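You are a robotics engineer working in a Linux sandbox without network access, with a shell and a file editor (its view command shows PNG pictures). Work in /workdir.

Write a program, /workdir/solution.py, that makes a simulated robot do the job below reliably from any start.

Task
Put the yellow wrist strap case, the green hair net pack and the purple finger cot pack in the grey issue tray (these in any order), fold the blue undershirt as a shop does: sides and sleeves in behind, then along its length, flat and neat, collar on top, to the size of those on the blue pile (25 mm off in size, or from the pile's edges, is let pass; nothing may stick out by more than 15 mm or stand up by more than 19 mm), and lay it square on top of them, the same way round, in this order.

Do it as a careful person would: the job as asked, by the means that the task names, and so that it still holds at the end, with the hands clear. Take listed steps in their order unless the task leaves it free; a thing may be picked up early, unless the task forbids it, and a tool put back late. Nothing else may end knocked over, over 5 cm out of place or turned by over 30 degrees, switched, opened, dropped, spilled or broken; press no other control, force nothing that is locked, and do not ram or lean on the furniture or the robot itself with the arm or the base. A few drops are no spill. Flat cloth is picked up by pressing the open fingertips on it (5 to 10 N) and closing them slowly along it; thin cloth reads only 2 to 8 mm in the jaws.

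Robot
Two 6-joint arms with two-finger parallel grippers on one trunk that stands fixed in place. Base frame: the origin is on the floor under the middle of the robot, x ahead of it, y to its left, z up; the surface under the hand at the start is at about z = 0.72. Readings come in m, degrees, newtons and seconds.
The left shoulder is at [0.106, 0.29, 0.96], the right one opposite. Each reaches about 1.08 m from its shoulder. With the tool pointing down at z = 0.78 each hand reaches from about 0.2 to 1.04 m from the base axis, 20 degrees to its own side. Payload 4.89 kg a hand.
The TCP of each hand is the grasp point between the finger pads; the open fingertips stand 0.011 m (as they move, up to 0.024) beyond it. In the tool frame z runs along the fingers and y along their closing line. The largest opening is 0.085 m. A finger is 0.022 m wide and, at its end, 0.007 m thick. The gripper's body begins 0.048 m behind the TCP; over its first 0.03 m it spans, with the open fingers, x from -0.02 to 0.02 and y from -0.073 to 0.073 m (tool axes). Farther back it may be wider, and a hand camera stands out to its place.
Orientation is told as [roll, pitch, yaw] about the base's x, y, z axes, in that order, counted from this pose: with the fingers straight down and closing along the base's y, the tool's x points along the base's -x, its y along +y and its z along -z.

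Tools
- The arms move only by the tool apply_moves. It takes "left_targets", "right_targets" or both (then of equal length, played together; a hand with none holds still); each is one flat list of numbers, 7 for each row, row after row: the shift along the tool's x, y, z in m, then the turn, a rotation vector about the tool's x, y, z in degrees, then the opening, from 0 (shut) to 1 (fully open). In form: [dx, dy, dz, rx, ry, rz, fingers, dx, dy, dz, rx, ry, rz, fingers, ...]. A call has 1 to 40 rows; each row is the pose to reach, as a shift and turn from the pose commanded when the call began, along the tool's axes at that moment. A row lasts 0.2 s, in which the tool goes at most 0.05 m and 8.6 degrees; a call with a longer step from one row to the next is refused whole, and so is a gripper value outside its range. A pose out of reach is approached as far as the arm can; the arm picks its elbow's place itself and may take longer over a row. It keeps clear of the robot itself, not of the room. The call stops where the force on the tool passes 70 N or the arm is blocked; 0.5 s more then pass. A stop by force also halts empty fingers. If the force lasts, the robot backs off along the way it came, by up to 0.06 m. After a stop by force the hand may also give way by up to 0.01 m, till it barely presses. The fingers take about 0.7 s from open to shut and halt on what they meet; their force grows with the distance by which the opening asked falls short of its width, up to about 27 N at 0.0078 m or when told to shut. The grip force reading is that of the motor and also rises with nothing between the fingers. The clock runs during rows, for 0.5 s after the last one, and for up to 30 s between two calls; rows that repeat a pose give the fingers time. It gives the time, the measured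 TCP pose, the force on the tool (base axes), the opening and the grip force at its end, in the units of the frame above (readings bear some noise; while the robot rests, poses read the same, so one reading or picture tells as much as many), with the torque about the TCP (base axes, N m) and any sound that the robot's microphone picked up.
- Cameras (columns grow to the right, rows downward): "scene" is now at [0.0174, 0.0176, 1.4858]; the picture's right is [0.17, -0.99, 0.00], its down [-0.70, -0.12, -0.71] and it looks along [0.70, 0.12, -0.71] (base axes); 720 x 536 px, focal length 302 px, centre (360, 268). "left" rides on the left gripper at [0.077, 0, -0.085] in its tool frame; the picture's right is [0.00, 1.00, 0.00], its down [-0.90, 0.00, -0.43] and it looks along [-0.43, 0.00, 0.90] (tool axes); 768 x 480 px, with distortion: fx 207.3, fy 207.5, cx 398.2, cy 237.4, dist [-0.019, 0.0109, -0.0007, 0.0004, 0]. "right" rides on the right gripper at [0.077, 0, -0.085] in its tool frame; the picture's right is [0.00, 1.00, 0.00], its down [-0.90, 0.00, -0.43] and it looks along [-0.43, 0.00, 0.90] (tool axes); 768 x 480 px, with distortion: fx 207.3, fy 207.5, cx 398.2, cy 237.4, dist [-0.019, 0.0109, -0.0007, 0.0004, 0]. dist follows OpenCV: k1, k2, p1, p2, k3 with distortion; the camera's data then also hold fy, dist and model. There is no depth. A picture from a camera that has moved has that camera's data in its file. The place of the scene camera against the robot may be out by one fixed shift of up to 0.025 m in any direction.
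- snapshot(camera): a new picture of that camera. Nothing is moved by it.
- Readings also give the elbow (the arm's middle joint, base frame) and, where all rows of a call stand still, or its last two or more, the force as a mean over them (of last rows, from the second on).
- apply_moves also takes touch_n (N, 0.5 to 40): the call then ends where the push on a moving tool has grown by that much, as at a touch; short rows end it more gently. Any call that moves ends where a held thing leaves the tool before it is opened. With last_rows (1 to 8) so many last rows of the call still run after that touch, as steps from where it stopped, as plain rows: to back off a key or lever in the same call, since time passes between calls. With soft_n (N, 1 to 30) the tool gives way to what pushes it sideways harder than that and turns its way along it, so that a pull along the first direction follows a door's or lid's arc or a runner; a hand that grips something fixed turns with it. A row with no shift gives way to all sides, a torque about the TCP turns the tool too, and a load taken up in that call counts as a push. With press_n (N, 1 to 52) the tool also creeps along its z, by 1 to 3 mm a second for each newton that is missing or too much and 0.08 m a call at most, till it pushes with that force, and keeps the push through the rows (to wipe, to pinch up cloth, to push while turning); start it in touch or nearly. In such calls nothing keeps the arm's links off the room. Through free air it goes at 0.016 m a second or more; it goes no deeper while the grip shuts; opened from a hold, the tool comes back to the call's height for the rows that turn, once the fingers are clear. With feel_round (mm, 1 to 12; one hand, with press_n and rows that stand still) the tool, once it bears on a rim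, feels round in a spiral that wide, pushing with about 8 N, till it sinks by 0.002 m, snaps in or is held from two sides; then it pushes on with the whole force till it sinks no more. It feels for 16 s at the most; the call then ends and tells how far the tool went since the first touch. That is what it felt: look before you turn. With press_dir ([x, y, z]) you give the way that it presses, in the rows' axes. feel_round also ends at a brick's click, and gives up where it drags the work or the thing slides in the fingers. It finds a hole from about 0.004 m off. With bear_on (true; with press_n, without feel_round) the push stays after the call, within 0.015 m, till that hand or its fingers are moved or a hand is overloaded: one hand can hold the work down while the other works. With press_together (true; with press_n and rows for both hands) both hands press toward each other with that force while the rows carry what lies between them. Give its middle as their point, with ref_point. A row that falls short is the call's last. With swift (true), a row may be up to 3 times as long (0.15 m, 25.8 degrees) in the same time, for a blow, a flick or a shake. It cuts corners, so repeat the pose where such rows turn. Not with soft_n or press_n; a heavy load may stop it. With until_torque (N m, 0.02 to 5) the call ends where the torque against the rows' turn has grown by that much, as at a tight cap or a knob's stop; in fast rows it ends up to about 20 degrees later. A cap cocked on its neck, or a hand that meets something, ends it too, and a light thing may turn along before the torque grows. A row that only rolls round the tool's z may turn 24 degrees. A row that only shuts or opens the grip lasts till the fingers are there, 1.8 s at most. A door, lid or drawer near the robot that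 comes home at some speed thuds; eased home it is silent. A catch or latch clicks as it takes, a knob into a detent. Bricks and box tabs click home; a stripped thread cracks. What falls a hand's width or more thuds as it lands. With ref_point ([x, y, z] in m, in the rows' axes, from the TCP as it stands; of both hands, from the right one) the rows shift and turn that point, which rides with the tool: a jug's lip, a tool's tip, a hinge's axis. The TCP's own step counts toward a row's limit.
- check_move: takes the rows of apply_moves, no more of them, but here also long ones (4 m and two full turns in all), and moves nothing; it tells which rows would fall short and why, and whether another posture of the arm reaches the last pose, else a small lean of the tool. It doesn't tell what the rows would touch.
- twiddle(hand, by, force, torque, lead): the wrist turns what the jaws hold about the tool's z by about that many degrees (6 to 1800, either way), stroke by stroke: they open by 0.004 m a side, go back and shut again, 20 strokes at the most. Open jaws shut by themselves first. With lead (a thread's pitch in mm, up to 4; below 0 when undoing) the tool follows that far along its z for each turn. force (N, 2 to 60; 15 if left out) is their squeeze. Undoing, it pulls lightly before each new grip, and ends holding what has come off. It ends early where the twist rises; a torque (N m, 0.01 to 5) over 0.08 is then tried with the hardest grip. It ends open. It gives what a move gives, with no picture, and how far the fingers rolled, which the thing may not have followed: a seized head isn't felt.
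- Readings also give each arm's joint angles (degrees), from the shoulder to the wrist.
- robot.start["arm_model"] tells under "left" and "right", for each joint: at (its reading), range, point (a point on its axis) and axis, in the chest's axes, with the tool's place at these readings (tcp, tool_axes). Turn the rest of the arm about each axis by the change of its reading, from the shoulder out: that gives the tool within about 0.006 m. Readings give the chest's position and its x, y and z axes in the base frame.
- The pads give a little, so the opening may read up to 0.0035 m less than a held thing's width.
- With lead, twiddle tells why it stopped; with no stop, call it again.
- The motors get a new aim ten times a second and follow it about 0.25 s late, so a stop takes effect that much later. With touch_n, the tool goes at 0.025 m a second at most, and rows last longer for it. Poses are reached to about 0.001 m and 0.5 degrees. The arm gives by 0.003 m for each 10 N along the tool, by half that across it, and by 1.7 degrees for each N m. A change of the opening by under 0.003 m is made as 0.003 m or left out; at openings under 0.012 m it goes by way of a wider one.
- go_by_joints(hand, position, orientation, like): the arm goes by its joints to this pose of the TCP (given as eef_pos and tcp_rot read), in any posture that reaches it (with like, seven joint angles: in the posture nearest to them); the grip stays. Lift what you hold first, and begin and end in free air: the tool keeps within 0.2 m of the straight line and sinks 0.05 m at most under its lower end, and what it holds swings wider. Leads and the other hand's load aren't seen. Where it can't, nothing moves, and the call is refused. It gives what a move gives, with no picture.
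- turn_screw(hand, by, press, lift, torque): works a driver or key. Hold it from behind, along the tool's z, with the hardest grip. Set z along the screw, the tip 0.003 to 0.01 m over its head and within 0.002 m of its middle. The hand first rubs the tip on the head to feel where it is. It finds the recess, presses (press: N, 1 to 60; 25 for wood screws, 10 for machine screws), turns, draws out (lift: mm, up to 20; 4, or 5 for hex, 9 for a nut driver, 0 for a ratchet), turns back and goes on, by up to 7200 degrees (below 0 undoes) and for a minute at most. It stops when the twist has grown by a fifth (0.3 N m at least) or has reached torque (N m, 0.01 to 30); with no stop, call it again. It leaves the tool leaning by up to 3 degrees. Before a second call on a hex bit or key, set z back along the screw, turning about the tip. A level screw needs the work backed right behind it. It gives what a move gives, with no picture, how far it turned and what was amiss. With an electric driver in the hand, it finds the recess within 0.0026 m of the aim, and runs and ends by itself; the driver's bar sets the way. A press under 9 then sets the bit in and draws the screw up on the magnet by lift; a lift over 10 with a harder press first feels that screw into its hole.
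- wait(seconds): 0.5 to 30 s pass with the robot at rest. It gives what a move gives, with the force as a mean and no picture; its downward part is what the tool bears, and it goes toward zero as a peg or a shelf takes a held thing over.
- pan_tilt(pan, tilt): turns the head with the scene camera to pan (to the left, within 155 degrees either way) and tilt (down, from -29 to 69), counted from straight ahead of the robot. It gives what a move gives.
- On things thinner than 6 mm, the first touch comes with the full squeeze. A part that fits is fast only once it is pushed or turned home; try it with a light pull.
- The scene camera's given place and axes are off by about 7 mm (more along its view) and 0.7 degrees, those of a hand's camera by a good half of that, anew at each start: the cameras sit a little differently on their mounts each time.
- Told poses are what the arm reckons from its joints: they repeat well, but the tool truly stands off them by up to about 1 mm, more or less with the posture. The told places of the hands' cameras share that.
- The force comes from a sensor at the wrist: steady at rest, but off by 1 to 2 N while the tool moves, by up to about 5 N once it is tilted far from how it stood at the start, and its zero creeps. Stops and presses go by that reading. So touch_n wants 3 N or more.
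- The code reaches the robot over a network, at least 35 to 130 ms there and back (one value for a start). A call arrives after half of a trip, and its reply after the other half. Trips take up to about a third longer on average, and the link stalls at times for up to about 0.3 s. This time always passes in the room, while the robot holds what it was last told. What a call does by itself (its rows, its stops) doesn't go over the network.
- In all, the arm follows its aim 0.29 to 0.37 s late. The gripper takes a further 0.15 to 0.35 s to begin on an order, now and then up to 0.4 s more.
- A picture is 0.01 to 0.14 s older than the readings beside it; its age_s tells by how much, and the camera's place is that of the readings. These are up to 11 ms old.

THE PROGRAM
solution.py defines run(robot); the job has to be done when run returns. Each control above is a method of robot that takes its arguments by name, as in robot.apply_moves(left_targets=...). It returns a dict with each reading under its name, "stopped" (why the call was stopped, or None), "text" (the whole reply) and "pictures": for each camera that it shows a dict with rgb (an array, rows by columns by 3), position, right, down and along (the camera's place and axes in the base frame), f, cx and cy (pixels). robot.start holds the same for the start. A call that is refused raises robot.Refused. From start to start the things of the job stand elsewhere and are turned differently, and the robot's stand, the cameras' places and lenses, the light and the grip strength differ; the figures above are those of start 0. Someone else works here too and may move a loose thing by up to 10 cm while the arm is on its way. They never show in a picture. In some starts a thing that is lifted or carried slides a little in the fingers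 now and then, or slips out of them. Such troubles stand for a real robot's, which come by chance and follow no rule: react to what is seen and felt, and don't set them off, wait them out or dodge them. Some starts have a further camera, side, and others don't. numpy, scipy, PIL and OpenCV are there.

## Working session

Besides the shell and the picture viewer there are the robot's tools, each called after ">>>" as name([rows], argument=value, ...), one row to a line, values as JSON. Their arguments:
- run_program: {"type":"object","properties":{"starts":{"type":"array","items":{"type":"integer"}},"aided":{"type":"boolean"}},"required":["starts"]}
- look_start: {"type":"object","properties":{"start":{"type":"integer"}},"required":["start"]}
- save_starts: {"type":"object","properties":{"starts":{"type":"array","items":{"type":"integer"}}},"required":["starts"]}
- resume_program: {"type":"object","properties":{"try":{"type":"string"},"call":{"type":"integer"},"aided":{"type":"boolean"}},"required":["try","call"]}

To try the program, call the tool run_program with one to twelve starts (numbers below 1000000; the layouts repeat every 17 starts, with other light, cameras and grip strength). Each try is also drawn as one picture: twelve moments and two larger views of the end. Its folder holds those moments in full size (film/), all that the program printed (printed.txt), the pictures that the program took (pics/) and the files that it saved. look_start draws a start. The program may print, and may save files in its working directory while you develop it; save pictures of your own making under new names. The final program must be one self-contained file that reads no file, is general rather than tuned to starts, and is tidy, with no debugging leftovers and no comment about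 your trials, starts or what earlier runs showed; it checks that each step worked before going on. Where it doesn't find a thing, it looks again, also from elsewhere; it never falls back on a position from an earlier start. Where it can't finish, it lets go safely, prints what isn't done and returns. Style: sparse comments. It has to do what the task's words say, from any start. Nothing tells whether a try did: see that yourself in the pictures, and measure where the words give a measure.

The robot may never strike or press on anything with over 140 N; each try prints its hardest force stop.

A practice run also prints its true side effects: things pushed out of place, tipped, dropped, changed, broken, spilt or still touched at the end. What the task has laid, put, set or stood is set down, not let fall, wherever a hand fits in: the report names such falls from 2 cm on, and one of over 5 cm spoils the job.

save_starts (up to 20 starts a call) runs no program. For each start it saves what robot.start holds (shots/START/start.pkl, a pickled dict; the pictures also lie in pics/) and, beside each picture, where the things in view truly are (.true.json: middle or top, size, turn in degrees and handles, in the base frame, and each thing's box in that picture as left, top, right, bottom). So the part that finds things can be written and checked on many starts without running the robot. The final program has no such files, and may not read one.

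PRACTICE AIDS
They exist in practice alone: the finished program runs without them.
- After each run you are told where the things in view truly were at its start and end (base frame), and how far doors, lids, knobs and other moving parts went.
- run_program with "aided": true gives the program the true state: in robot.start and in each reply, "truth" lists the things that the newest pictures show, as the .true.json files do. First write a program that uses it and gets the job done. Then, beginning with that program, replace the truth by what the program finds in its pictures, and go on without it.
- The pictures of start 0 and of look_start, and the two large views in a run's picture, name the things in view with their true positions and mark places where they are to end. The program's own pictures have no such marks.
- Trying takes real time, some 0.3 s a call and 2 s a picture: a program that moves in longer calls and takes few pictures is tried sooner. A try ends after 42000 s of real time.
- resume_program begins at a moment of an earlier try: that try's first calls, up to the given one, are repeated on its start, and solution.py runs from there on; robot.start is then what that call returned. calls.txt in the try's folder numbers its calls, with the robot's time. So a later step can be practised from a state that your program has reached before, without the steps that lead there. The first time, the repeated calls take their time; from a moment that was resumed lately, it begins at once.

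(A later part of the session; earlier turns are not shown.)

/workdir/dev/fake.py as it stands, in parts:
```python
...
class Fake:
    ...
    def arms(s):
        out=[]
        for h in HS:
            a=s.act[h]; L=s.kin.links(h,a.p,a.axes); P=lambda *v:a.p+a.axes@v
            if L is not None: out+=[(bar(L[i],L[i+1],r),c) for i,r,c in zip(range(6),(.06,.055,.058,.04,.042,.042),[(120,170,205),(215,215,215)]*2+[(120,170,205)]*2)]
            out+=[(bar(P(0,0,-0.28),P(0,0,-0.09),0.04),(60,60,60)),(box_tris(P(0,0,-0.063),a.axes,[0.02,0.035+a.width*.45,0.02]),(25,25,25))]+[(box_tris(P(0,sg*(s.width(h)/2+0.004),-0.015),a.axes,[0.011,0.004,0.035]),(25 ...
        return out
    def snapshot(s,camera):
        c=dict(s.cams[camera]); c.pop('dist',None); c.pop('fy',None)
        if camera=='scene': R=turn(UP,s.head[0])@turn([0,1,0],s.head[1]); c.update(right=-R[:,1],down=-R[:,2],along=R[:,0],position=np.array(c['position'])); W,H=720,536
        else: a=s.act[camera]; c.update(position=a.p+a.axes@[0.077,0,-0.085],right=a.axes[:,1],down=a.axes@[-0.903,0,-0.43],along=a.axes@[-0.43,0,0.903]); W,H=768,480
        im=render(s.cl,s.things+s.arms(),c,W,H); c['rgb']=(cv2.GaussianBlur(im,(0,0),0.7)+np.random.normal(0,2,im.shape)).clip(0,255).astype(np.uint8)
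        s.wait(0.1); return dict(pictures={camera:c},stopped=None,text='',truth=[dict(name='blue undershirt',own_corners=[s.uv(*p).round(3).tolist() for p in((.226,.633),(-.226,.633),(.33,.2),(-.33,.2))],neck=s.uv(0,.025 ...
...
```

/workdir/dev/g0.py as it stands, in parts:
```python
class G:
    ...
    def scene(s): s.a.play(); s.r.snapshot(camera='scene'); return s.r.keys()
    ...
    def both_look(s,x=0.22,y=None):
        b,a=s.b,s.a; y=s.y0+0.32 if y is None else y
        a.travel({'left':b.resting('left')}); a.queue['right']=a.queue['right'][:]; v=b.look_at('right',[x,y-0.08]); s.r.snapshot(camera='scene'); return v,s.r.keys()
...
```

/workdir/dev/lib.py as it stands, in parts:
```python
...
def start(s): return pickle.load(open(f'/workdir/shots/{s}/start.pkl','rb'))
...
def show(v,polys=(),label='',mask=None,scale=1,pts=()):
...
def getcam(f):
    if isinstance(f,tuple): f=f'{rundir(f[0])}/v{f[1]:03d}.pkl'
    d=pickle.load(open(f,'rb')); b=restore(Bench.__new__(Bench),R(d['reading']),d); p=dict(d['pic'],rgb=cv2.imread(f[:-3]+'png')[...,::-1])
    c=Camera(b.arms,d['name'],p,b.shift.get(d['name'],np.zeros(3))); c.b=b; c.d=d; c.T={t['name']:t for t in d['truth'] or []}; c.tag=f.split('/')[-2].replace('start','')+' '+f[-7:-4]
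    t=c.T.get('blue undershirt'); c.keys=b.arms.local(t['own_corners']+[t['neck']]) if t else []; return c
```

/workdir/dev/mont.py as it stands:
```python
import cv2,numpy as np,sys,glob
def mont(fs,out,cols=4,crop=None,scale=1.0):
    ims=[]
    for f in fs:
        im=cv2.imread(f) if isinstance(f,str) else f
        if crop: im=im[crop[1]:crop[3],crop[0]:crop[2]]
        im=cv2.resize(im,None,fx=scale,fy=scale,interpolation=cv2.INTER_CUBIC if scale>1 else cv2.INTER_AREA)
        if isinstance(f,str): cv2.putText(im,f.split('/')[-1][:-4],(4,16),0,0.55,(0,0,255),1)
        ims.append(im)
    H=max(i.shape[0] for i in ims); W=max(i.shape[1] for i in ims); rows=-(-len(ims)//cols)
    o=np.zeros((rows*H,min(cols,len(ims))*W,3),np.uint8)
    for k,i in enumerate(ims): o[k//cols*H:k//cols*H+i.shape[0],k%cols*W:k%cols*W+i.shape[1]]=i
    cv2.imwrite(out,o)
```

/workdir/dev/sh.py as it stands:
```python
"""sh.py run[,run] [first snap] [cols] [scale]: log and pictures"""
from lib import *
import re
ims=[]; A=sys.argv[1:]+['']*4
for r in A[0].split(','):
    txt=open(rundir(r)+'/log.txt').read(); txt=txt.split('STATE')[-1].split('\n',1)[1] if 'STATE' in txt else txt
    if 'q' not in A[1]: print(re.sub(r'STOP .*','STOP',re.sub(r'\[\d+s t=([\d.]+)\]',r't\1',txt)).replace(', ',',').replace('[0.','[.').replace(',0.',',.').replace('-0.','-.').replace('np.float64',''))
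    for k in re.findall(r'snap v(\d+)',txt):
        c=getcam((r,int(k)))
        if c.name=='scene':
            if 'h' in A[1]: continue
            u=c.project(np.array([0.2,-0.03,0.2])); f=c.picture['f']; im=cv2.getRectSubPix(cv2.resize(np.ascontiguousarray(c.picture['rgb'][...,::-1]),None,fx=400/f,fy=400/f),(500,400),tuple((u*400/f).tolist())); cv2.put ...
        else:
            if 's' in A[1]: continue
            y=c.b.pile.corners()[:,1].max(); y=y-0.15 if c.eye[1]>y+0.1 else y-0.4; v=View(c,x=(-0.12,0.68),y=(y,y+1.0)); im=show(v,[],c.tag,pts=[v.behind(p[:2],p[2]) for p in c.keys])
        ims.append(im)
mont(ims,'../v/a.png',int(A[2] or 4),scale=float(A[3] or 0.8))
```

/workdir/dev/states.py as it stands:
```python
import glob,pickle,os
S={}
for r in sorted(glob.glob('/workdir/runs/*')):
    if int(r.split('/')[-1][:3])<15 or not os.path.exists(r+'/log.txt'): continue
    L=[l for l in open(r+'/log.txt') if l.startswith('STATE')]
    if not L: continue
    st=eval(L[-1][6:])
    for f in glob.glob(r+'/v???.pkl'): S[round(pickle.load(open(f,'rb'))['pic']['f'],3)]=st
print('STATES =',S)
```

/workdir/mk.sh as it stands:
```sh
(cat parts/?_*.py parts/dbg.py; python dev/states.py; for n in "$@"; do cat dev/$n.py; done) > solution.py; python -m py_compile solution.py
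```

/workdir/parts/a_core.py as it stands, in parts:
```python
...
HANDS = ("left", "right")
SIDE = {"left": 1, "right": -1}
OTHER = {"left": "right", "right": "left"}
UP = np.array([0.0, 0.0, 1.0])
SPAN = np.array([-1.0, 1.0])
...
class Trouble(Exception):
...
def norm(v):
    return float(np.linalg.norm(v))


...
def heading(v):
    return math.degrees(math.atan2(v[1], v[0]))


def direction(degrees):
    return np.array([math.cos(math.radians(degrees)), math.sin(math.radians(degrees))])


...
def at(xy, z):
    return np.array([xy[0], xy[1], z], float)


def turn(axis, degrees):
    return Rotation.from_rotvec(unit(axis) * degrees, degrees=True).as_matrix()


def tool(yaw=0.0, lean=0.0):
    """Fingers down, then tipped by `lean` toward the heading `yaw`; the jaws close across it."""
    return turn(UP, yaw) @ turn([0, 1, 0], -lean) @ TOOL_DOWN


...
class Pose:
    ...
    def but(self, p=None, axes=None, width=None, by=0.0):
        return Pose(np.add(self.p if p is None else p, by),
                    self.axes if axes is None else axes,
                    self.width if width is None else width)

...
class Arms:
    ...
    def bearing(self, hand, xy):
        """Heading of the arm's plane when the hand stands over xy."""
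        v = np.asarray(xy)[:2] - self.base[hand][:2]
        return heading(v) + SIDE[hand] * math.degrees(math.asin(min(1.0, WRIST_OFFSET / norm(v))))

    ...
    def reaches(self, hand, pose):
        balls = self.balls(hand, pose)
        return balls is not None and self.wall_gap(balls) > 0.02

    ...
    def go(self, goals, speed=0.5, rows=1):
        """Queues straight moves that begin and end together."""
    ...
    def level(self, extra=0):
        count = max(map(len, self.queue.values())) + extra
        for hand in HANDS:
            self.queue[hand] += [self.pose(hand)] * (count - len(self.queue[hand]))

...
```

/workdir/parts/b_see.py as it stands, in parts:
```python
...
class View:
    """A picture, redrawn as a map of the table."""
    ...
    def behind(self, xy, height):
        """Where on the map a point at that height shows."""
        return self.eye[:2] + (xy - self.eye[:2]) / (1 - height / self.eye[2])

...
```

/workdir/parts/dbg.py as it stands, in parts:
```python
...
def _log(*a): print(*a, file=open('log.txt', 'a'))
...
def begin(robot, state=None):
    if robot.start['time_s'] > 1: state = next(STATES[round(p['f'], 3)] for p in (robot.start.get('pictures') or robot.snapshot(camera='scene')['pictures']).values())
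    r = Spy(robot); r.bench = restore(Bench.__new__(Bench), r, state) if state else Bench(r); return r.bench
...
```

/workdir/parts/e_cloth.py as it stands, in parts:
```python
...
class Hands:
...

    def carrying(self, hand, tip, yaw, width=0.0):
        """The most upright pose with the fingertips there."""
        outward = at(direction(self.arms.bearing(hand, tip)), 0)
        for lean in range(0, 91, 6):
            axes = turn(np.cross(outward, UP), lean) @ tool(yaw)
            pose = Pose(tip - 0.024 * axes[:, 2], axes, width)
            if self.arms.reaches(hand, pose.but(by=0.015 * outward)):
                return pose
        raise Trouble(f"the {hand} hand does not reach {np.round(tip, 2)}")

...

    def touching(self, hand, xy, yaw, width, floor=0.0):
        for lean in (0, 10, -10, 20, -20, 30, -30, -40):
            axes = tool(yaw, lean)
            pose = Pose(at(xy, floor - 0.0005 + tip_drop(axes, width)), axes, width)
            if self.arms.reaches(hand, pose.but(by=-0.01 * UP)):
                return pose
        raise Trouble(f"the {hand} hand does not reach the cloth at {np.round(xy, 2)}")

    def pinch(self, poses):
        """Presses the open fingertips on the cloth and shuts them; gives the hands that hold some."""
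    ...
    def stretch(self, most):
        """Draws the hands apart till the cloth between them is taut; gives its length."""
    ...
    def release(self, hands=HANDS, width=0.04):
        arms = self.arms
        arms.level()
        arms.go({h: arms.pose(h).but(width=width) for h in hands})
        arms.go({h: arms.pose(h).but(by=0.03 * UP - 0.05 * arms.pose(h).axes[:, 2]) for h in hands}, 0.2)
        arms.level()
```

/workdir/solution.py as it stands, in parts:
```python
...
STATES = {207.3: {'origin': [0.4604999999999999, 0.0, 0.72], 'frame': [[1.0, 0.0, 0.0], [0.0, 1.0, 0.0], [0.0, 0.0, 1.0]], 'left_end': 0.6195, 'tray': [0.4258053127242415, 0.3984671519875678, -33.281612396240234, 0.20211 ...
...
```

>>> resume_program(try="015_start21", call=88, aided=true)

```text
start 21: the program ran to its end; ended at 148 s after 11 calls; force stops 0; side effects: none; picture: runs/016_start21/film.png
truly, at the start (base frame, m): yellow wrist strap case middle [0.678, 0.432, 0.733], turned -84.0 degrees; tray top [0.888, 0.401, 0.724], turned -123.0 degrees; green hair net pack middle [0.568, 0.374, 0.735], turned -91.0 degrees; purple finger cot pack middle [0.488, 0.367, 0.735], turned 80.0 degrees; blue undershirt middle [0.69, -0.026, 0.759], its own corners (two of the hem, then the upper outer ends) [[0.561, 0.005, 0.722], [0.642, -0.012, 0.722], [0.684, -0.096, 0.721], [0.598, 0.086, 0.721]], the middle of its top edge [0.811, -0.023, 0.722], 14% lying open; grey issue tray middle [0.888, 0.401, 0.737], turned -123.0 degrees
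truly, at the end (base frame, m): yellow wrist strap case middle [0.922, 0.375, 0.737], turned -33.0 degrees; tray top [0.888, 0.4, 0.724], turned -123.0 degrees; green hair net pack middle [0.858, 0.448, 0.739], turned -33.0 degrees; purple finger cot pack middle [0.828, 0.399, 0.739], turned 146.0 degrees; blue undershirt middle [0.746, 0.013, 0.727], its own corners (two of the hem, then the upper outer ends) [[0.604, -0.215, 0.738], [0.913, -0.298, 0.755], [0.688, 0.107, 0.726], [0.438, 0.156, 0.72]], the middle of its top edge [0.779, 0.33, 0.722], 63% lying open
wall 10:51:42
```

```bash
cd /workdir && python - <<'E'
s=open('parts/dbg.py').read()
s=s.replace("next(STATES[round(p['f'], 3)] for p in (robot.start.get('pictures') or robot.snapshot(camera='scene')['pictures']).values())","STATES[round(robot.snapshot(camera='scene')['pictures']['scene']['f'], 3)]")
open('parts/dbg.py','w').write(s)
E
cd dev && python sh.py 016_21 "" 2 1.3
```

```text
  snap v001 left [[.299,-.067,.008],[.416,-.347,.144],[.108,-.138,.001],[.41,.213,.032],[.255,.204,.002]] top 0.893
shoulder [.2096659  0.11539852] 0.3722539455801644
#1 t129.3 7 |l [.212,.116,.026] F[-1.1,.0,8.7] w0.0352 |r [.44,-.35,.184] F[-.5,.3,-.1] w0.0032 
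#2 t131.0 1 |l [.211,.116,.027] F[1.2,.0,7.7] w0.0065 
#3 t134.3 9 |l [.121,.232,.523] F[.4,-.2,.0] w0.0029 |r [.121,-.246,.622] F[-.4,-.5,-.8] w0.0032 
#4 t138.1 3 touch_n=3 |l [.121,.3,.51] F[1.0,-1.4,-.4] w0.0032 |r [.122,-.314,.637] F[-.7,1.7,-.7] w0.0032 STOP
span 0.6170350149712533
  snap v002 scene [[.188,-.203,.244],[.108,-.301,.617],[.096,.106,.312],[.133,.14,.071],[.118,.323,.402]] top 1.344
#5 t143.8 21 |l [.36,.298,.095] F[.8,-.9,-.6] w0.0029 |r [.458,-.311,.142] F[-.9,.4,.0] w0.0032 
  snap v003 scene [[.144,-.215,.018],[.443,-.299,.122],[.229,.107,.006],[-.022,.156,.0],[.316,.331,.01]] top 0.85
#6 t148.3 15 |l [.1,.37,.33] F[.6,-.3,.2] w0.0851 |r [.149,-.067,.37] F[-.4,-.3,.0] w0.0851 
  snap v004 right [[.144,-.215,.018],[.453,-.298,.035],[.228,.107,.006],[-.022,.156,.0],[.319,.33,.002]] top 0.767
  snap v005 scene [[.144,-.215,.018],[.453,-.298,.035],[.228,.107,.006],[-.022,.156,.0],[.319,.33,.002]] top 0.767
```

View /workdir/v/a.png

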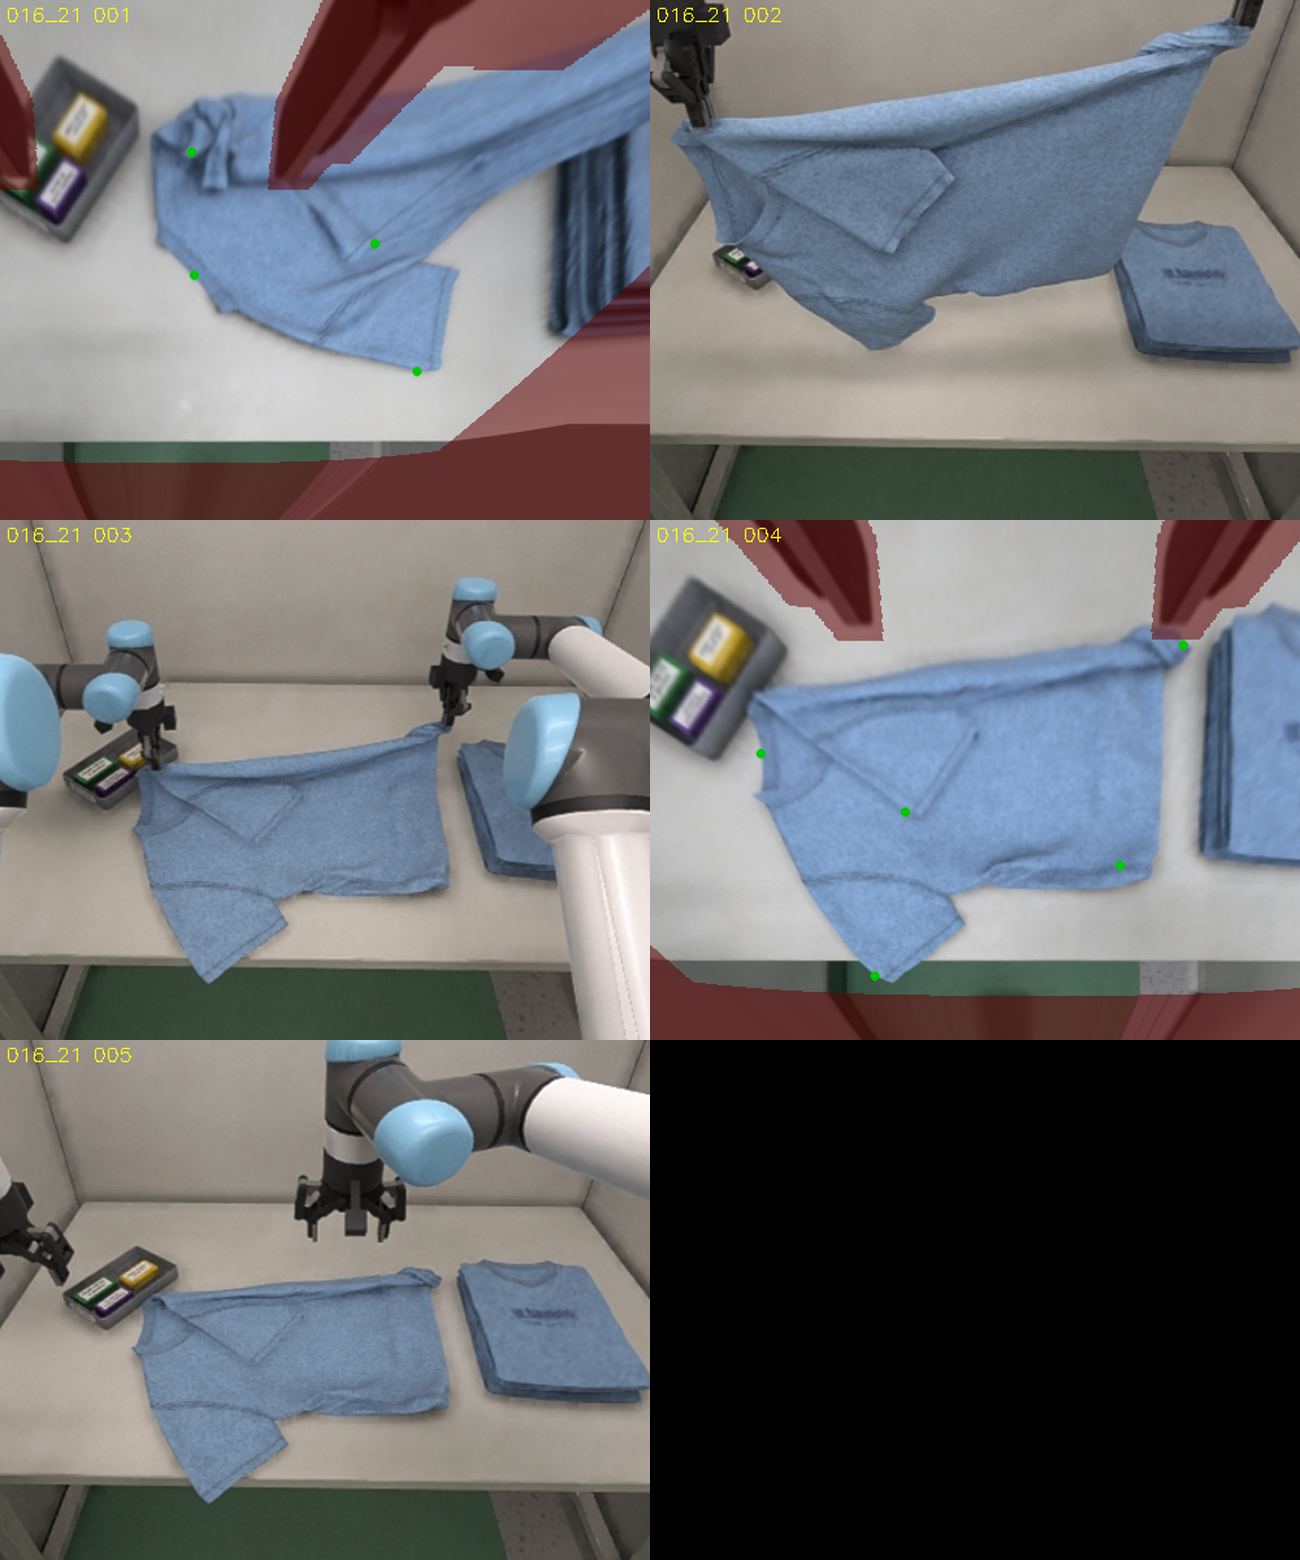

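```bash
cd /workdir/dev && cat > z.py <<'E'
"""z.py run snap x0 x1 y0 y1 [step] ...: zoomed maps"""
from lib import *
ims=[]
for a in ' '.join(sys.argv[1:]).split('/'):
    a=a.split(); c=getcam((a[0],int(a[1]))); f=list(map(float,a[2:]))+[0.001]; v=View(c,x=f[0:2],y=f[2:4],step=f[4]); v.rgb=(v.rgb-0.2)*1.5; ims.append(show(v,[],c.tag,pts=[v.behind(p[:2],p[2]) for p in c.keys]))
mont(ims,'../v/a.png',2,scale=1)
E
python z.py 016_21 4 -0.08 0.52 -0.36 0.4 / 016_21 5 -0.08 0.52 -0.36 0.4
```

```text
(no output)
```

View /workdir/v/a.png

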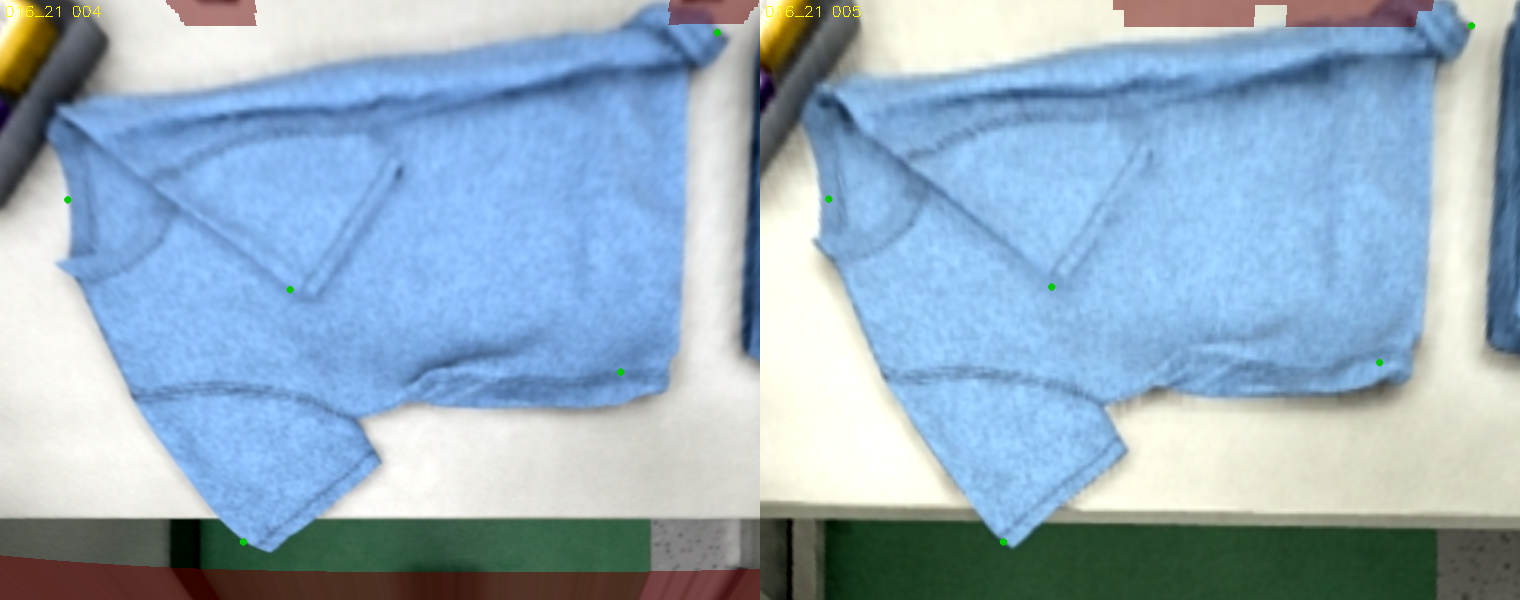

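```bash
cd /workdir && python - <<'E'
s=open('parts/e_cloth.py').read()
old=s[s.index("    def carrying(self"):s.index("    def touching(")]
new='''    def carrying(self, hand, tip, yaw, width=0.0, tilt=0.0):
        """The most upright pose with the fingertips there; `tilt` tips them to the left of the heading `yaw`."""
        outward = at(direction(self.arms.bearing(hand, tip)), 0)
        for lean in sorted(range(-48, 91, 6), key=abs):
            axes = turn(np.cross(outward, UP), lean) @ turn(at(direction(yaw), 0), tilt) @ tool(yaw)
            pose = Pose(tip - 0.024 * axes[:, 2], axes, width)
            if all(self.arms.reaches(hand, pose.but(by=margin * outward)) for margin in SPAN * 0.015):
                return pose
        raise Trouble(f"the {hand} hand does not reach {np.round(tip, 2)}")

    def carry(self, left, right, speed=0.24, tilt=0.0):
        """Queues a move of both hands, their jaws closing across the line between them and tipped forward."""
        tips = {"left": np.array(left), "right": np.array(right)}
        self.arms.go({h: self.carrying(h, tips[h], heading(tips[OTHER[h]] - tips[h]), tilt=tilt * SIDE[h])
                      for h in HANDS}, speed)

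'''
open('parts/e_cloth.py','w').write(s.replace(old,new))
E
cat >> dev/g0.py <<'E'
    def line(s,w,y,x,z,speed=0.24,tilt=0): s.h.carry([x,y+w/2,z],[x,y-w/2,z],speed,tilt)
    def two(s,l,r,width=0.035,floor=0):
        h=s.h; l,r=np.array(l),np.array(r); got=h.pinch({'left':h.touching('left',l,heading(r-l),width,floor),'right':h.touching('right',r,heading(l-r),width,floor)}); assert len(got)==2,got
    def g4(s,l,r):
        a,h=s.a,s.h; s.two(l,r); w=norm(np.subtract(l,r)); y=s.y0+0.3
        s.line(w,y,0.2,0.2,0.4); s.line(w,y,0.15,0.52,0.45); w=h.stretch(w+0.06)-0.01; _log('span',w); s.scene(); return w
    def zlay(s,w,fold=0.30,H=0.27):
        a,h=s.a,s.h; y=s.y0+0.3; L=lambda *p,**k: s.line(w,y,*p,**k)
        L(-0.05,0.45,0.45); L(-0.08,0.2,0.45); a.level(1); L(0.05,0.15); L(fold+0.1,H-0.04); s.scene(); L(fold,H); s.scene()
        L(fold-0.14,H-0.12,tilt=25); s.scene(); L(fold-0.265,0.025,tilt=45); s.scene(); h.release(width=0.025); return s.both_look(0.18)
E
cat > dev/f3.py <<'E'
@logged
def run(robot):
    g=G(robot); h=g.h
    w=g.g4([0.2,0.288],[0.2,-0.265]); g.zlay(w)
E
sh mk.sh g0 f3; tail -3 runs/016_start21/calls.txt
```

```text
97 148.3 s apply_moves
98 148.3 s snapshot
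99 148.5 s snapshot
```

>>> resume_program(try="016_start21", call=99, aided=true)

```text
start 21: the program ran to its end; ended at 173 s after 17 calls; force stops 0; side effects: none; picture: runs/017_start21/film.png
truly, at the start (base frame, m): yellow wrist strap case middle [0.678, 0.432, 0.733], turned -84.0 degrees; tray top [0.888, 0.401, 0.724], turned -123.0 degrees; green hair net pack middle [0.568, 0.374, 0.735], turned -91.0 degrees; purple finger cot pack middle [0.488, 0.367, 0.735], turned 80.0 degrees; blue undershirt middle [0.69, -0.026, 0.759], its own corners (two of the hem, then the upper outer ends) [[0.561, 0.005, 0.722], [0.642, -0.012, 0.722], [0.684, -0.096, 0.721], [0.598, 0.086, 0.721]], the middle of its top edge [0.811, -0.023, 0.722], 14% lying open; grey issue tray middle [0.888, 0.401, 0.737], turned -123.0 degrees
truly, at the end (base frame, m): yellow wrist strap case middle [0.922, 0.375, 0.737], turned -33.0 degrees; tray top [0.888, 0.4, 0.724], turned -123.0 degrees; green hair net pack middle [0.858, 0.448, 0.739], turned -33.0 degrees; purple finger cot pack middle [0.828, 0.399, 0.739], turned 146.0 degrees; blue undershirt middle [0.621, 0.029, 0.728], its own corners (two of the hem, then the upper outer ends) [[0.549, -0.258, 0.724], [0.596, -0.215, 0.724], [0.551, 0.22, 0.721], [0.639, 0.169, 0.725]], the middle of its top edge [0.604, 0.331, 0.722], 51% lying open
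wall 10:59:01
```

```bash
cd /workdir/dev && python sh.py 017_21 "" 4 0.85
```

```text
#1 t150.8 8 |l [.2,.288,.025] F[-.2,-.1,6.4] w0.0352 |r [.2,-.264,.026] F[-1.6,-.6,11.1] w0.0355 
#2 t153.2 1 |l [.201,.288,.026] F[.4,-.1,7.8] w0.0032 |r [.2,-.264,.027] F[-.5,.3,8.9] w0.0047 
#3 t155.4 7 |l [.149,.27,.544] F[.4,-1.1,-.5] w0.0032 |r [.15,-.283,.543] F[-.7,-.4,-1.0] w0.0044 
#4 t157.2 1 touch_n=3 |l [.15,.3,.545] F[.5,-1.7,-.9] w0.0032 |r [.151,-.313,.543] F[.0,1.5,-.9] w0.0044 
span 0.603
  snap v001 scene [[.15,-.269,.461],[.143,-.246,.106],[.194,.212,.044],[.108,.164,.337],[.16,.327,.409]] top 1.253
#5 t162.4 18 |l [.4,.294,.255] F[.3,-.7,-.2] w0.0032 |r [.4,-.308,.254] F[.4,-.1,-.5] w0.0044 
  snap v002 scene [[.396,-.265,.171],[.174,-.223,.004],[.112,.222,.001],[.345,.164,.046],[.396,.329,.122]] top 0.962
#6 t164.5 3 |l [.3,.295,.294] F[.4,-.9,.0] w0.0032 |r [.301,-.307,.292] F[-.6,.3,-.3] w0.0044 
  snap v003 scene [[.304,-.264,.21],[.173,-.223,.004],[.112,.222,.001],[.254,.167,.082],[.308,.33,.161]] top 1.001
#7 t166.2 5 |l [.15,.295,.172] F[1.7,-.8,-.3] w0.0032 |r [.151,-.308,.17] F[-2.1,.1,-1.1] w0.0044 
  snap v004 scene [[.176,-.266,.09],[.173,-.223,.004],[.112,.222,.001],[.2,.171,.005],[.215,.336,.057]] top 0.881
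#8 t167.7 4 |l [.024,.295,.047] F[1.2,-.4,.0] w0.0032 |r [.027,-.308,.046] F[-1.8,-.2,.0] w0.0044 
  snap v005 scene [[.086,-.263,.01],[.136,-.216,.004],[.091,.22,.001],[.179,.17,.005],[.142,.331,.002]] top 0.757
#9 t172.7 14 |l [.1,.369,.33] F[1.1,.0,.0] w0.0851 |r [.111,-.068,.37] F[-.4,-.1,-.4] w0.0847 
  snap v006 right [[.089,-.258,.004],[.136,-.215,.004],[.091,.22,.001],[.179,.169,.005],[.144,.331,.002]] top 0.754
  snap v007 scene [[.089,-.258,.004],[.136,-.215,.004],[.091,.22,.001],[.179,.169,.005],[.144,.331,.002]] top 0.754
```

View /workdir/v/a.png

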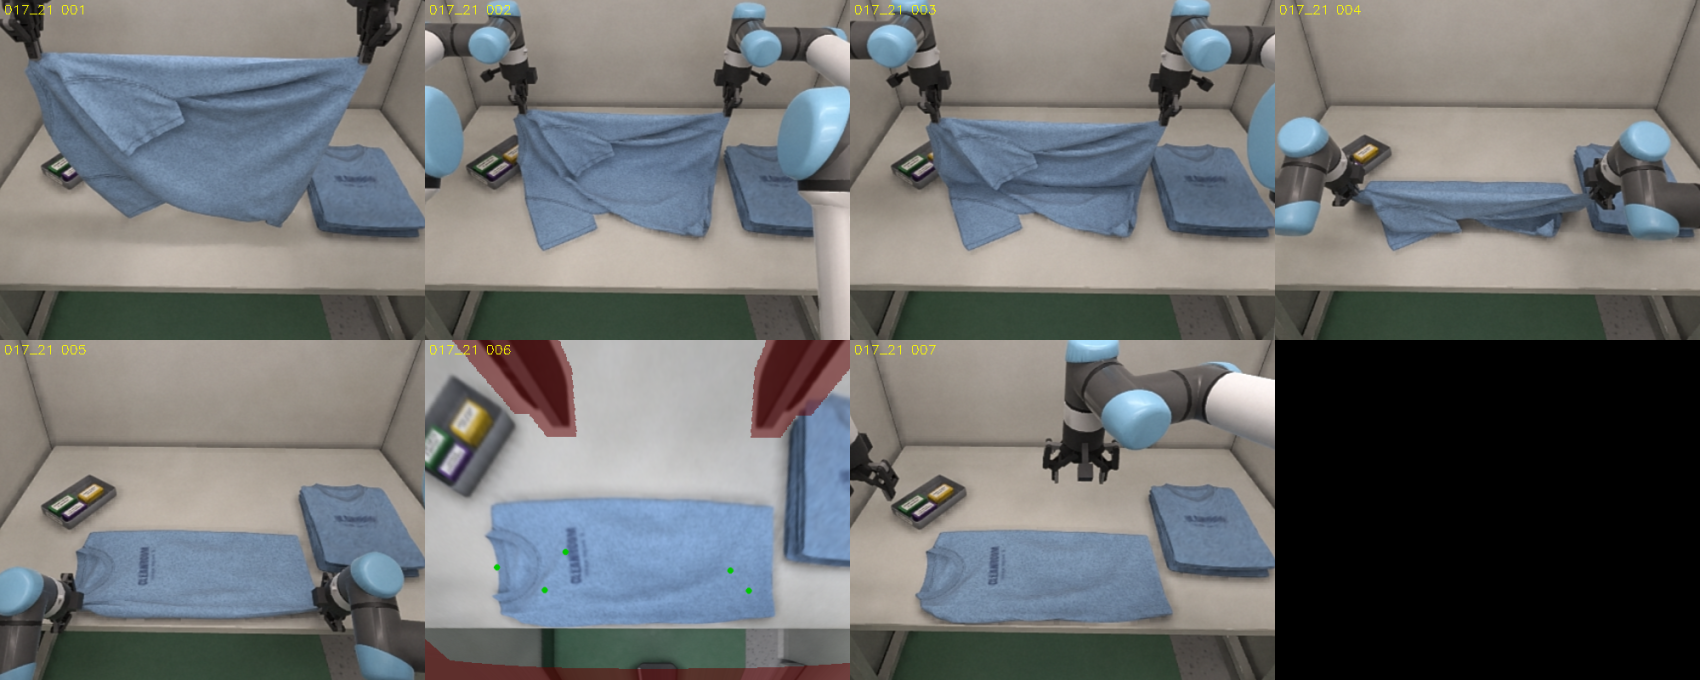

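```bash
cd /workdir && cat > dev/f3.py <<'E'
@logged
def run(robot):
    g=G(robot); h=g.h; a=g.a
    g.two([0.03,0.005],[0.282,0.015]); w=0.255; y=g.y0+0.17
    h.carry([0.025,0.01,0.15],[0.285,0.01,0.15]); g.scene(); h.carry([0.025,0.01,0.39],[0.285,0.01,0.39]); g.scene()
    for k in (1,2,3):
        m=np.array([0.155,0.01])+k/3*np.array([0.27,y+0.05]); d=direction(180-30*k)*0.13; h.carry(at(m+d,0.39),at(m-d,0.39))
    g.scene(); g.line(0.26,y+0.06,0.28,0.24); g.scene(); g.line(0.26,y+0.06,0.04,0.03,tilt=40); g.scene(); h.release(width=0.03); g.both_look(0.2,y+0.1)
E
sh mk.sh g0 f3; tail -1 runs/017_start21/calls.txt
```

```text
116 172.9 s snapshot
```

>>> resume_program(try="017_start21", call=116, aided=true)

```text
start 21: the program ran to its end; ended at 196 s after 16 calls; force stops 0; side effects: none; picture: runs/018_start21/film.png
truly, at the start (base frame, m): yellow wrist strap case middle [0.678, 0.432, 0.733], turned -84.0 degrees; tray top [0.888, 0.401, 0.724], turned -123.0 degrees; green hair net pack middle [0.568, 0.374, 0.735], turned -91.0 degrees; purple finger cot pack middle [0.488, 0.367, 0.735], turned 80.0 degrees; blue undershirt middle [0.69, -0.026, 0.759], its own corners (two of the hem, then the upper outer ends) [[0.561, 0.005, 0.722], [0.642, -0.012, 0.722], [0.684, -0.096, 0.721], [0.598, 0.086, 0.721]], the middle of its top edge [0.811, -0.023, 0.722], 14% lying open; grey issue tray middle [0.888, 0.401, 0.737], turned -123.0 degrees
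truly, at the end (base frame, m): yellow wrist strap case middle [0.922, 0.375, 0.737], turned -33.0 degrees; tray top [0.888, 0.4, 0.724], turned -123.0 degrees; green hair net pack middle [0.858, 0.448, 0.739], turned -33.0 degrees; purple finger cot pack middle [0.828, 0.399, 0.739], turned 146.0 degrees; blue undershirt middle [0.671, -0.103, 0.736], its own corners (two of the hem, then the upper outer ends) [[0.811, 0.044, 0.722], [0.812, -0.279, 0.727], [0.765, -0.202, 0.734], [0.73, 0.091, 0.725]], the middle of its top edge [0.824, -0.126, 0.734], 36% lying open
wall 11:05:41
```

```bash
cd /workdir/dev && python sh.py 018_21 "" 4 0.85
```

```text
#1 t176.2 13 |l [.031,.004,.026] F[.0,-.5,6.6] w0.0352 |r [.283,.015,.027] F[-1.3,-.4,10.5] w0.0355 
#2 t178.5 1 |l [.031,.003,.027] F[.4,.2,7.7] w0.0021 |r [.284,.016,.028] F[.0,.4,8.4] w0.0036 
#3 t180.0 4 |l [.026,.01,.175] F[.6,.0,-.1] w0.0021 |r [.286,.01,.173] F[.1,-.1,-1.2] w0.0021 
  snap v001 scene [[.078,-.181,.004],[.131,-.143,.004],[.101,.13,.001],[.177,.073,.007],[.16,.251,.002]] top 0.883
#4 t181.9 6 |l [.025,.01,.415] F[1.0,.3,-.4] w0.0021 |r [.283,.01,.412] F[-.5,-.9,-1.8] w0.0021 
  snap v002 scene [[.038,-.018,.026],[.296,-.017,.045],[.239,.025,.099],[.002,-.008,.156],[.193,.083,.054]] top 1.122
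#5 t186.0 13 |l [.416,.057,.413] F[.6,-.1,-.6] w0.0021 |r [.42,-.205,.415] F[-.8,-.3,-1.5] w0.0021 
  snap v003 scene [[.41,.051,.023],[.367,-.255,.028],[.423,-.187,.095],[.42,.087,.153],[.488,-.113,.05]] top 1.124
#6 t188.6 5 |l [.28,.054,.265] F[.9,-.6,.0] w0.0021 |r [.281,-.205,.265] F[.3,-.3,-.1] w0.0021 
  snap v004 scene [[.387,.044,.002],[.389,-.274,.005],[.349,-.196,.008],[.306,.088,.007],[.454,-.103,.002]] top 0.974
#7 t190.8 7 |l [.025,.053,.049] F[1.1,.3,-.5] w0.0021 |r [.026,-.207,.049] F[-2.2,-.7,-.9] w0.0021 
  snap v005 scene [[.351,.044,.002],[.352,-.279,.007],[.305,-.202,.014],[.27,.091,.005],[.364,-.126,.014]] top 0.78
#8 t196.0 14 |l [.1,.371,.33] F[.7,.1,-.3] w0.0851 |r [.131,-.116,.37] F[-.5,-.5,-.2] w0.0851 
  snap v006 right [[.351,.044,.002],[.352,-.279,.007],[.305,-.202,.014],[.27,.091,.005],[.364,-.126,.014]] top 0.778
  snap v007 scene [[.351,.044,.002],[.352,-.279,.007],[.305,-.202,.014],[.27,.091,.005],[.364,-.126,.014]] top 0.778
```

View /workdir/v/a.png

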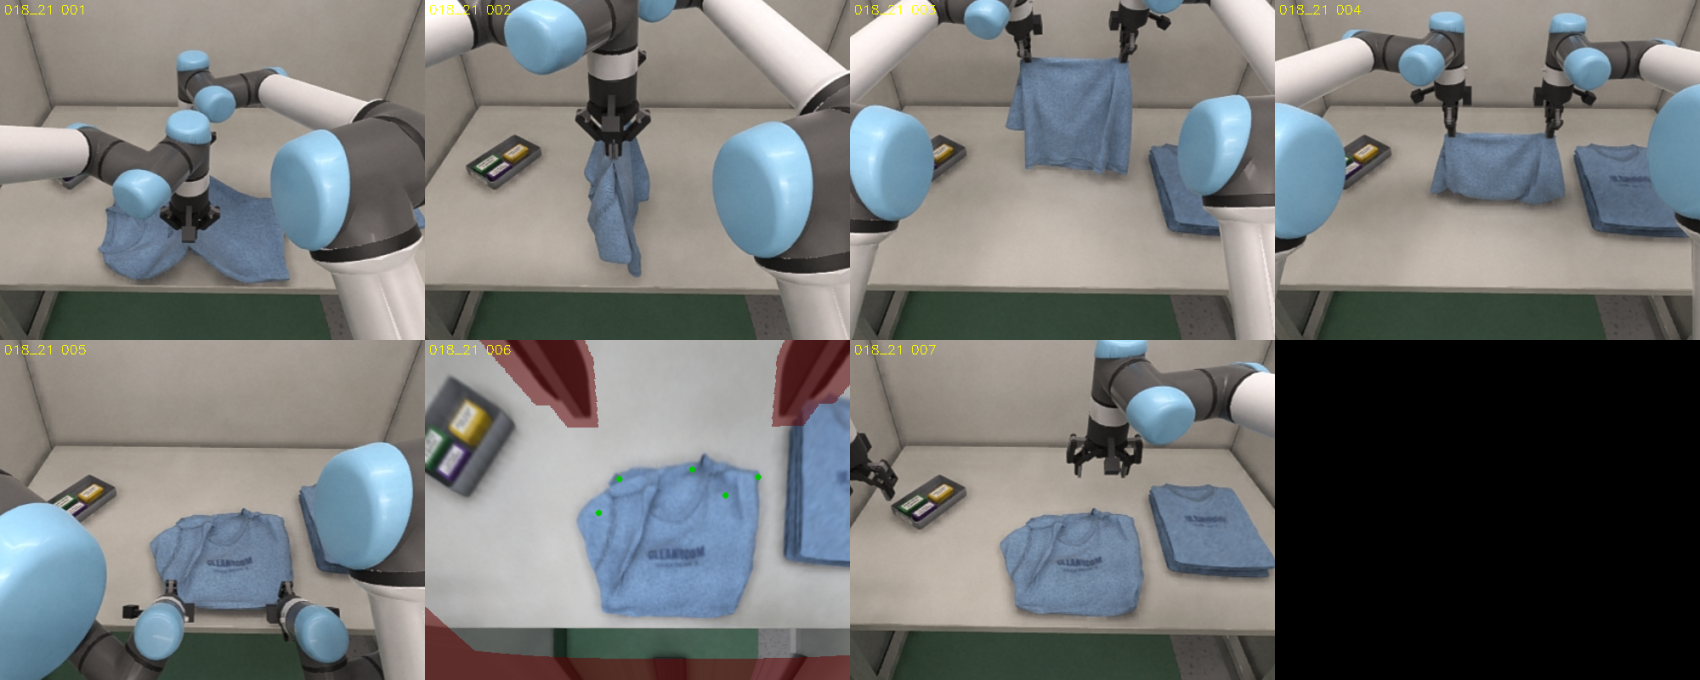

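```bash
cd /workdir && cat > dev/f3.py <<'E'
@logged
def run(robot):
    g=G(robot); h=g.h; a=g.a
    g.two([0.045,0.005],[0.265,0.01],0.055)
    L=lambda y,z,tilt=0: h.carry([0.042,y,z],[0.268,y,z],0.2,tilt)
    L(0.16,0.16); g.scene(); L(-0.02,0.15); g.scene(); L(-0.18,0.12); g.scene(); L(-0.3,0.03,10); g.scene(); h.release(width=0.04); g.both_look(0.2,-0.05)
E
sh mk.sh g0 f3
```

```text
(no output)
```

>>> resume_program(try="017_start21", call=116, aided=true)

```text
start 21: the program ran to its end; ended at 183 s after 7 calls; force stops 0; side effects: undershirt is still touched; picture: runs/019_start21/film.png
truly, at the start (base frame, m): yellow wrist strap case middle [0.678, 0.432, 0.733], turned -84.0 degrees; tray top [0.888, 0.401, 0.724], turned -123.0 degrees; green hair net pack middle [0.568, 0.374, 0.735], turned -91.0 degrees; purple finger cot pack middle [0.488, 0.367, 0.735], turned 80.0 degrees; blue undershirt middle [0.69, -0.026, 0.759], its own corners (two of the hem, then the upper outer ends) [[0.561, 0.005, 0.722], [0.642, -0.012, 0.722], [0.684, -0.096, 0.721], [0.598, 0.086, 0.721]], the middle of its top edge [0.811, -0.023, 0.722], 14% lying open; grey issue tray middle [0.888, 0.401, 0.737], turned -123.0 degrees
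truly, at the end (base frame, m): yellow wrist strap case middle [0.922, 0.375, 0.737], turned -33.0 degrees; tray top [0.888, 0.4, 0.724], turned -123.0 degrees; green hair net pack middle [0.858, 0.448, 0.739], turned -33.0 degrees; purple finger cot pack middle [0.828, 0.399, 0.739], turned 146.0 degrees; blue undershirt middle [0.626, 0.025, 0.771], its own corners (two of the hem, then the upper outer ends) [[0.541, -0.017, 0.724], [0.599, 0.019, 0.723], [0.567, 0.097, 0.721], [0.641, 0.052, 0.744]], the middle of its top edge [0.624, 0.209, 0.722], 24% lying open
wall 11:10:03
ution.py", line 936, in <lambda>
    L=lambda y,z,tilt=0: h.carry([0.042,y,z],[0.268,y,z],0.2,tilt)
                         ~~~~~~~^^^^^^^^^^^^^^^^^^^^^^^^^^^^^^^^^^
  File "solution.py", line 795, in carry
    self.arms.go({h: self.carrying(h, tips[h], heading(tips[OTHER[h]] - tips[h]), tilt=tilt * SIDE[h])
                     ~~~~~~~~~~~~~^^^^^^^^^^^^^^^^^^^^^^^^^^^^^^^^^^^^^^^^^^^^^^^^^^^^^^^^^^^^^^^^^^^^
  File "solution.py", line 790, in carrying
    raise Trouble(f"the {hand} hand does not reach {np.round(tip, 2)}")
<run_path>.Trouble: the right hand does not reach [ 0.27 -0.18  0.12]
```

```bash
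cd /workdir/dev && python sh.py 019_21 "" 3 1
```

```text
#1 t176.2 13 |l [.046,.004,.024] F[.1,1.1,8.4] w0.0553 |r [.267,.01,.024] F[-1.7,-.5,10.7] w0.0557 
#2 t178.2 1 |l [.047,.004,.028] F[.3,1.9,14.4] w0.0047 |r [.268,.01,.029] F[.2,-1.4,15.3] w0.0068 
#3 t180.1 6 |l [.042,.16,.184] F[.8,.0,.0] w0.004 |r [.268,.161,.183] F[-.8,-.8,-.4] w0.0061 
  snap v001 scene [[.091,.016,.004],[.141,.06,.004],[.094,.206,.001],[.184,.165,.011],[.148,.321,.002]] top 0.902
#4 t182.7 5 |l [.043,-.019,.175] F[.9,.0,-.3] w0.004 |r [.269,-.018,.173] F[-.3,-.1,-.3] w0.0061 
  snap v002 scene [[.081,-.017,.004],[.139,.019,.003],[.107,.097,.001],[.181,.052,.024],[.164,.209,.002]] top 0.892
Traceback (most recent call last):
  File "solution.py",line 882,in run
    try: f(robot)
         ~^^^^^^^
  File "solution.py",line 937,in run
    L(0.16,.16); g.scene(); L(-.02,.15); g.scene(); L(-.18,.12); g.scene(); L(-.3,.03,10); g.scene(); h.release(width=0.04); g.both_look(0.2,-.05)
                                                       ~^^^^^^^^^^^^
  File "solution.py",line 936,in <lambda>
    L=lambda y,z,tilt=0: h.carry([.042,y,z],[.268,y,z],.2,tilt)
                         ~~~~~~~^^^^^^^^^^^^^^^^^^^^^^^^^^^^^^^^^^
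  File "solution.py",line 795,in carry
    self.arms.go({h: self.carrying(h,tips[h],heading(tips[OTHER[h]] - tips[h]),tilt=tilt * SIDE[h])
                     ~~~~~~~~~~~~~^^^^^^^^^^^^^^^^^^^^^^^^^^^^^^^^^^^^^^^^^^^^^^^^^^^^^^^^^^^^^^^^^^^^
  File "solution.py",line 790,in carrying
    raise Trouble(f"the {hand} hand does not reach {np.round(tip,2)}")
<run_path>.Trouble: the right hand does not reach [ 0.27 -.18  0.12]
```

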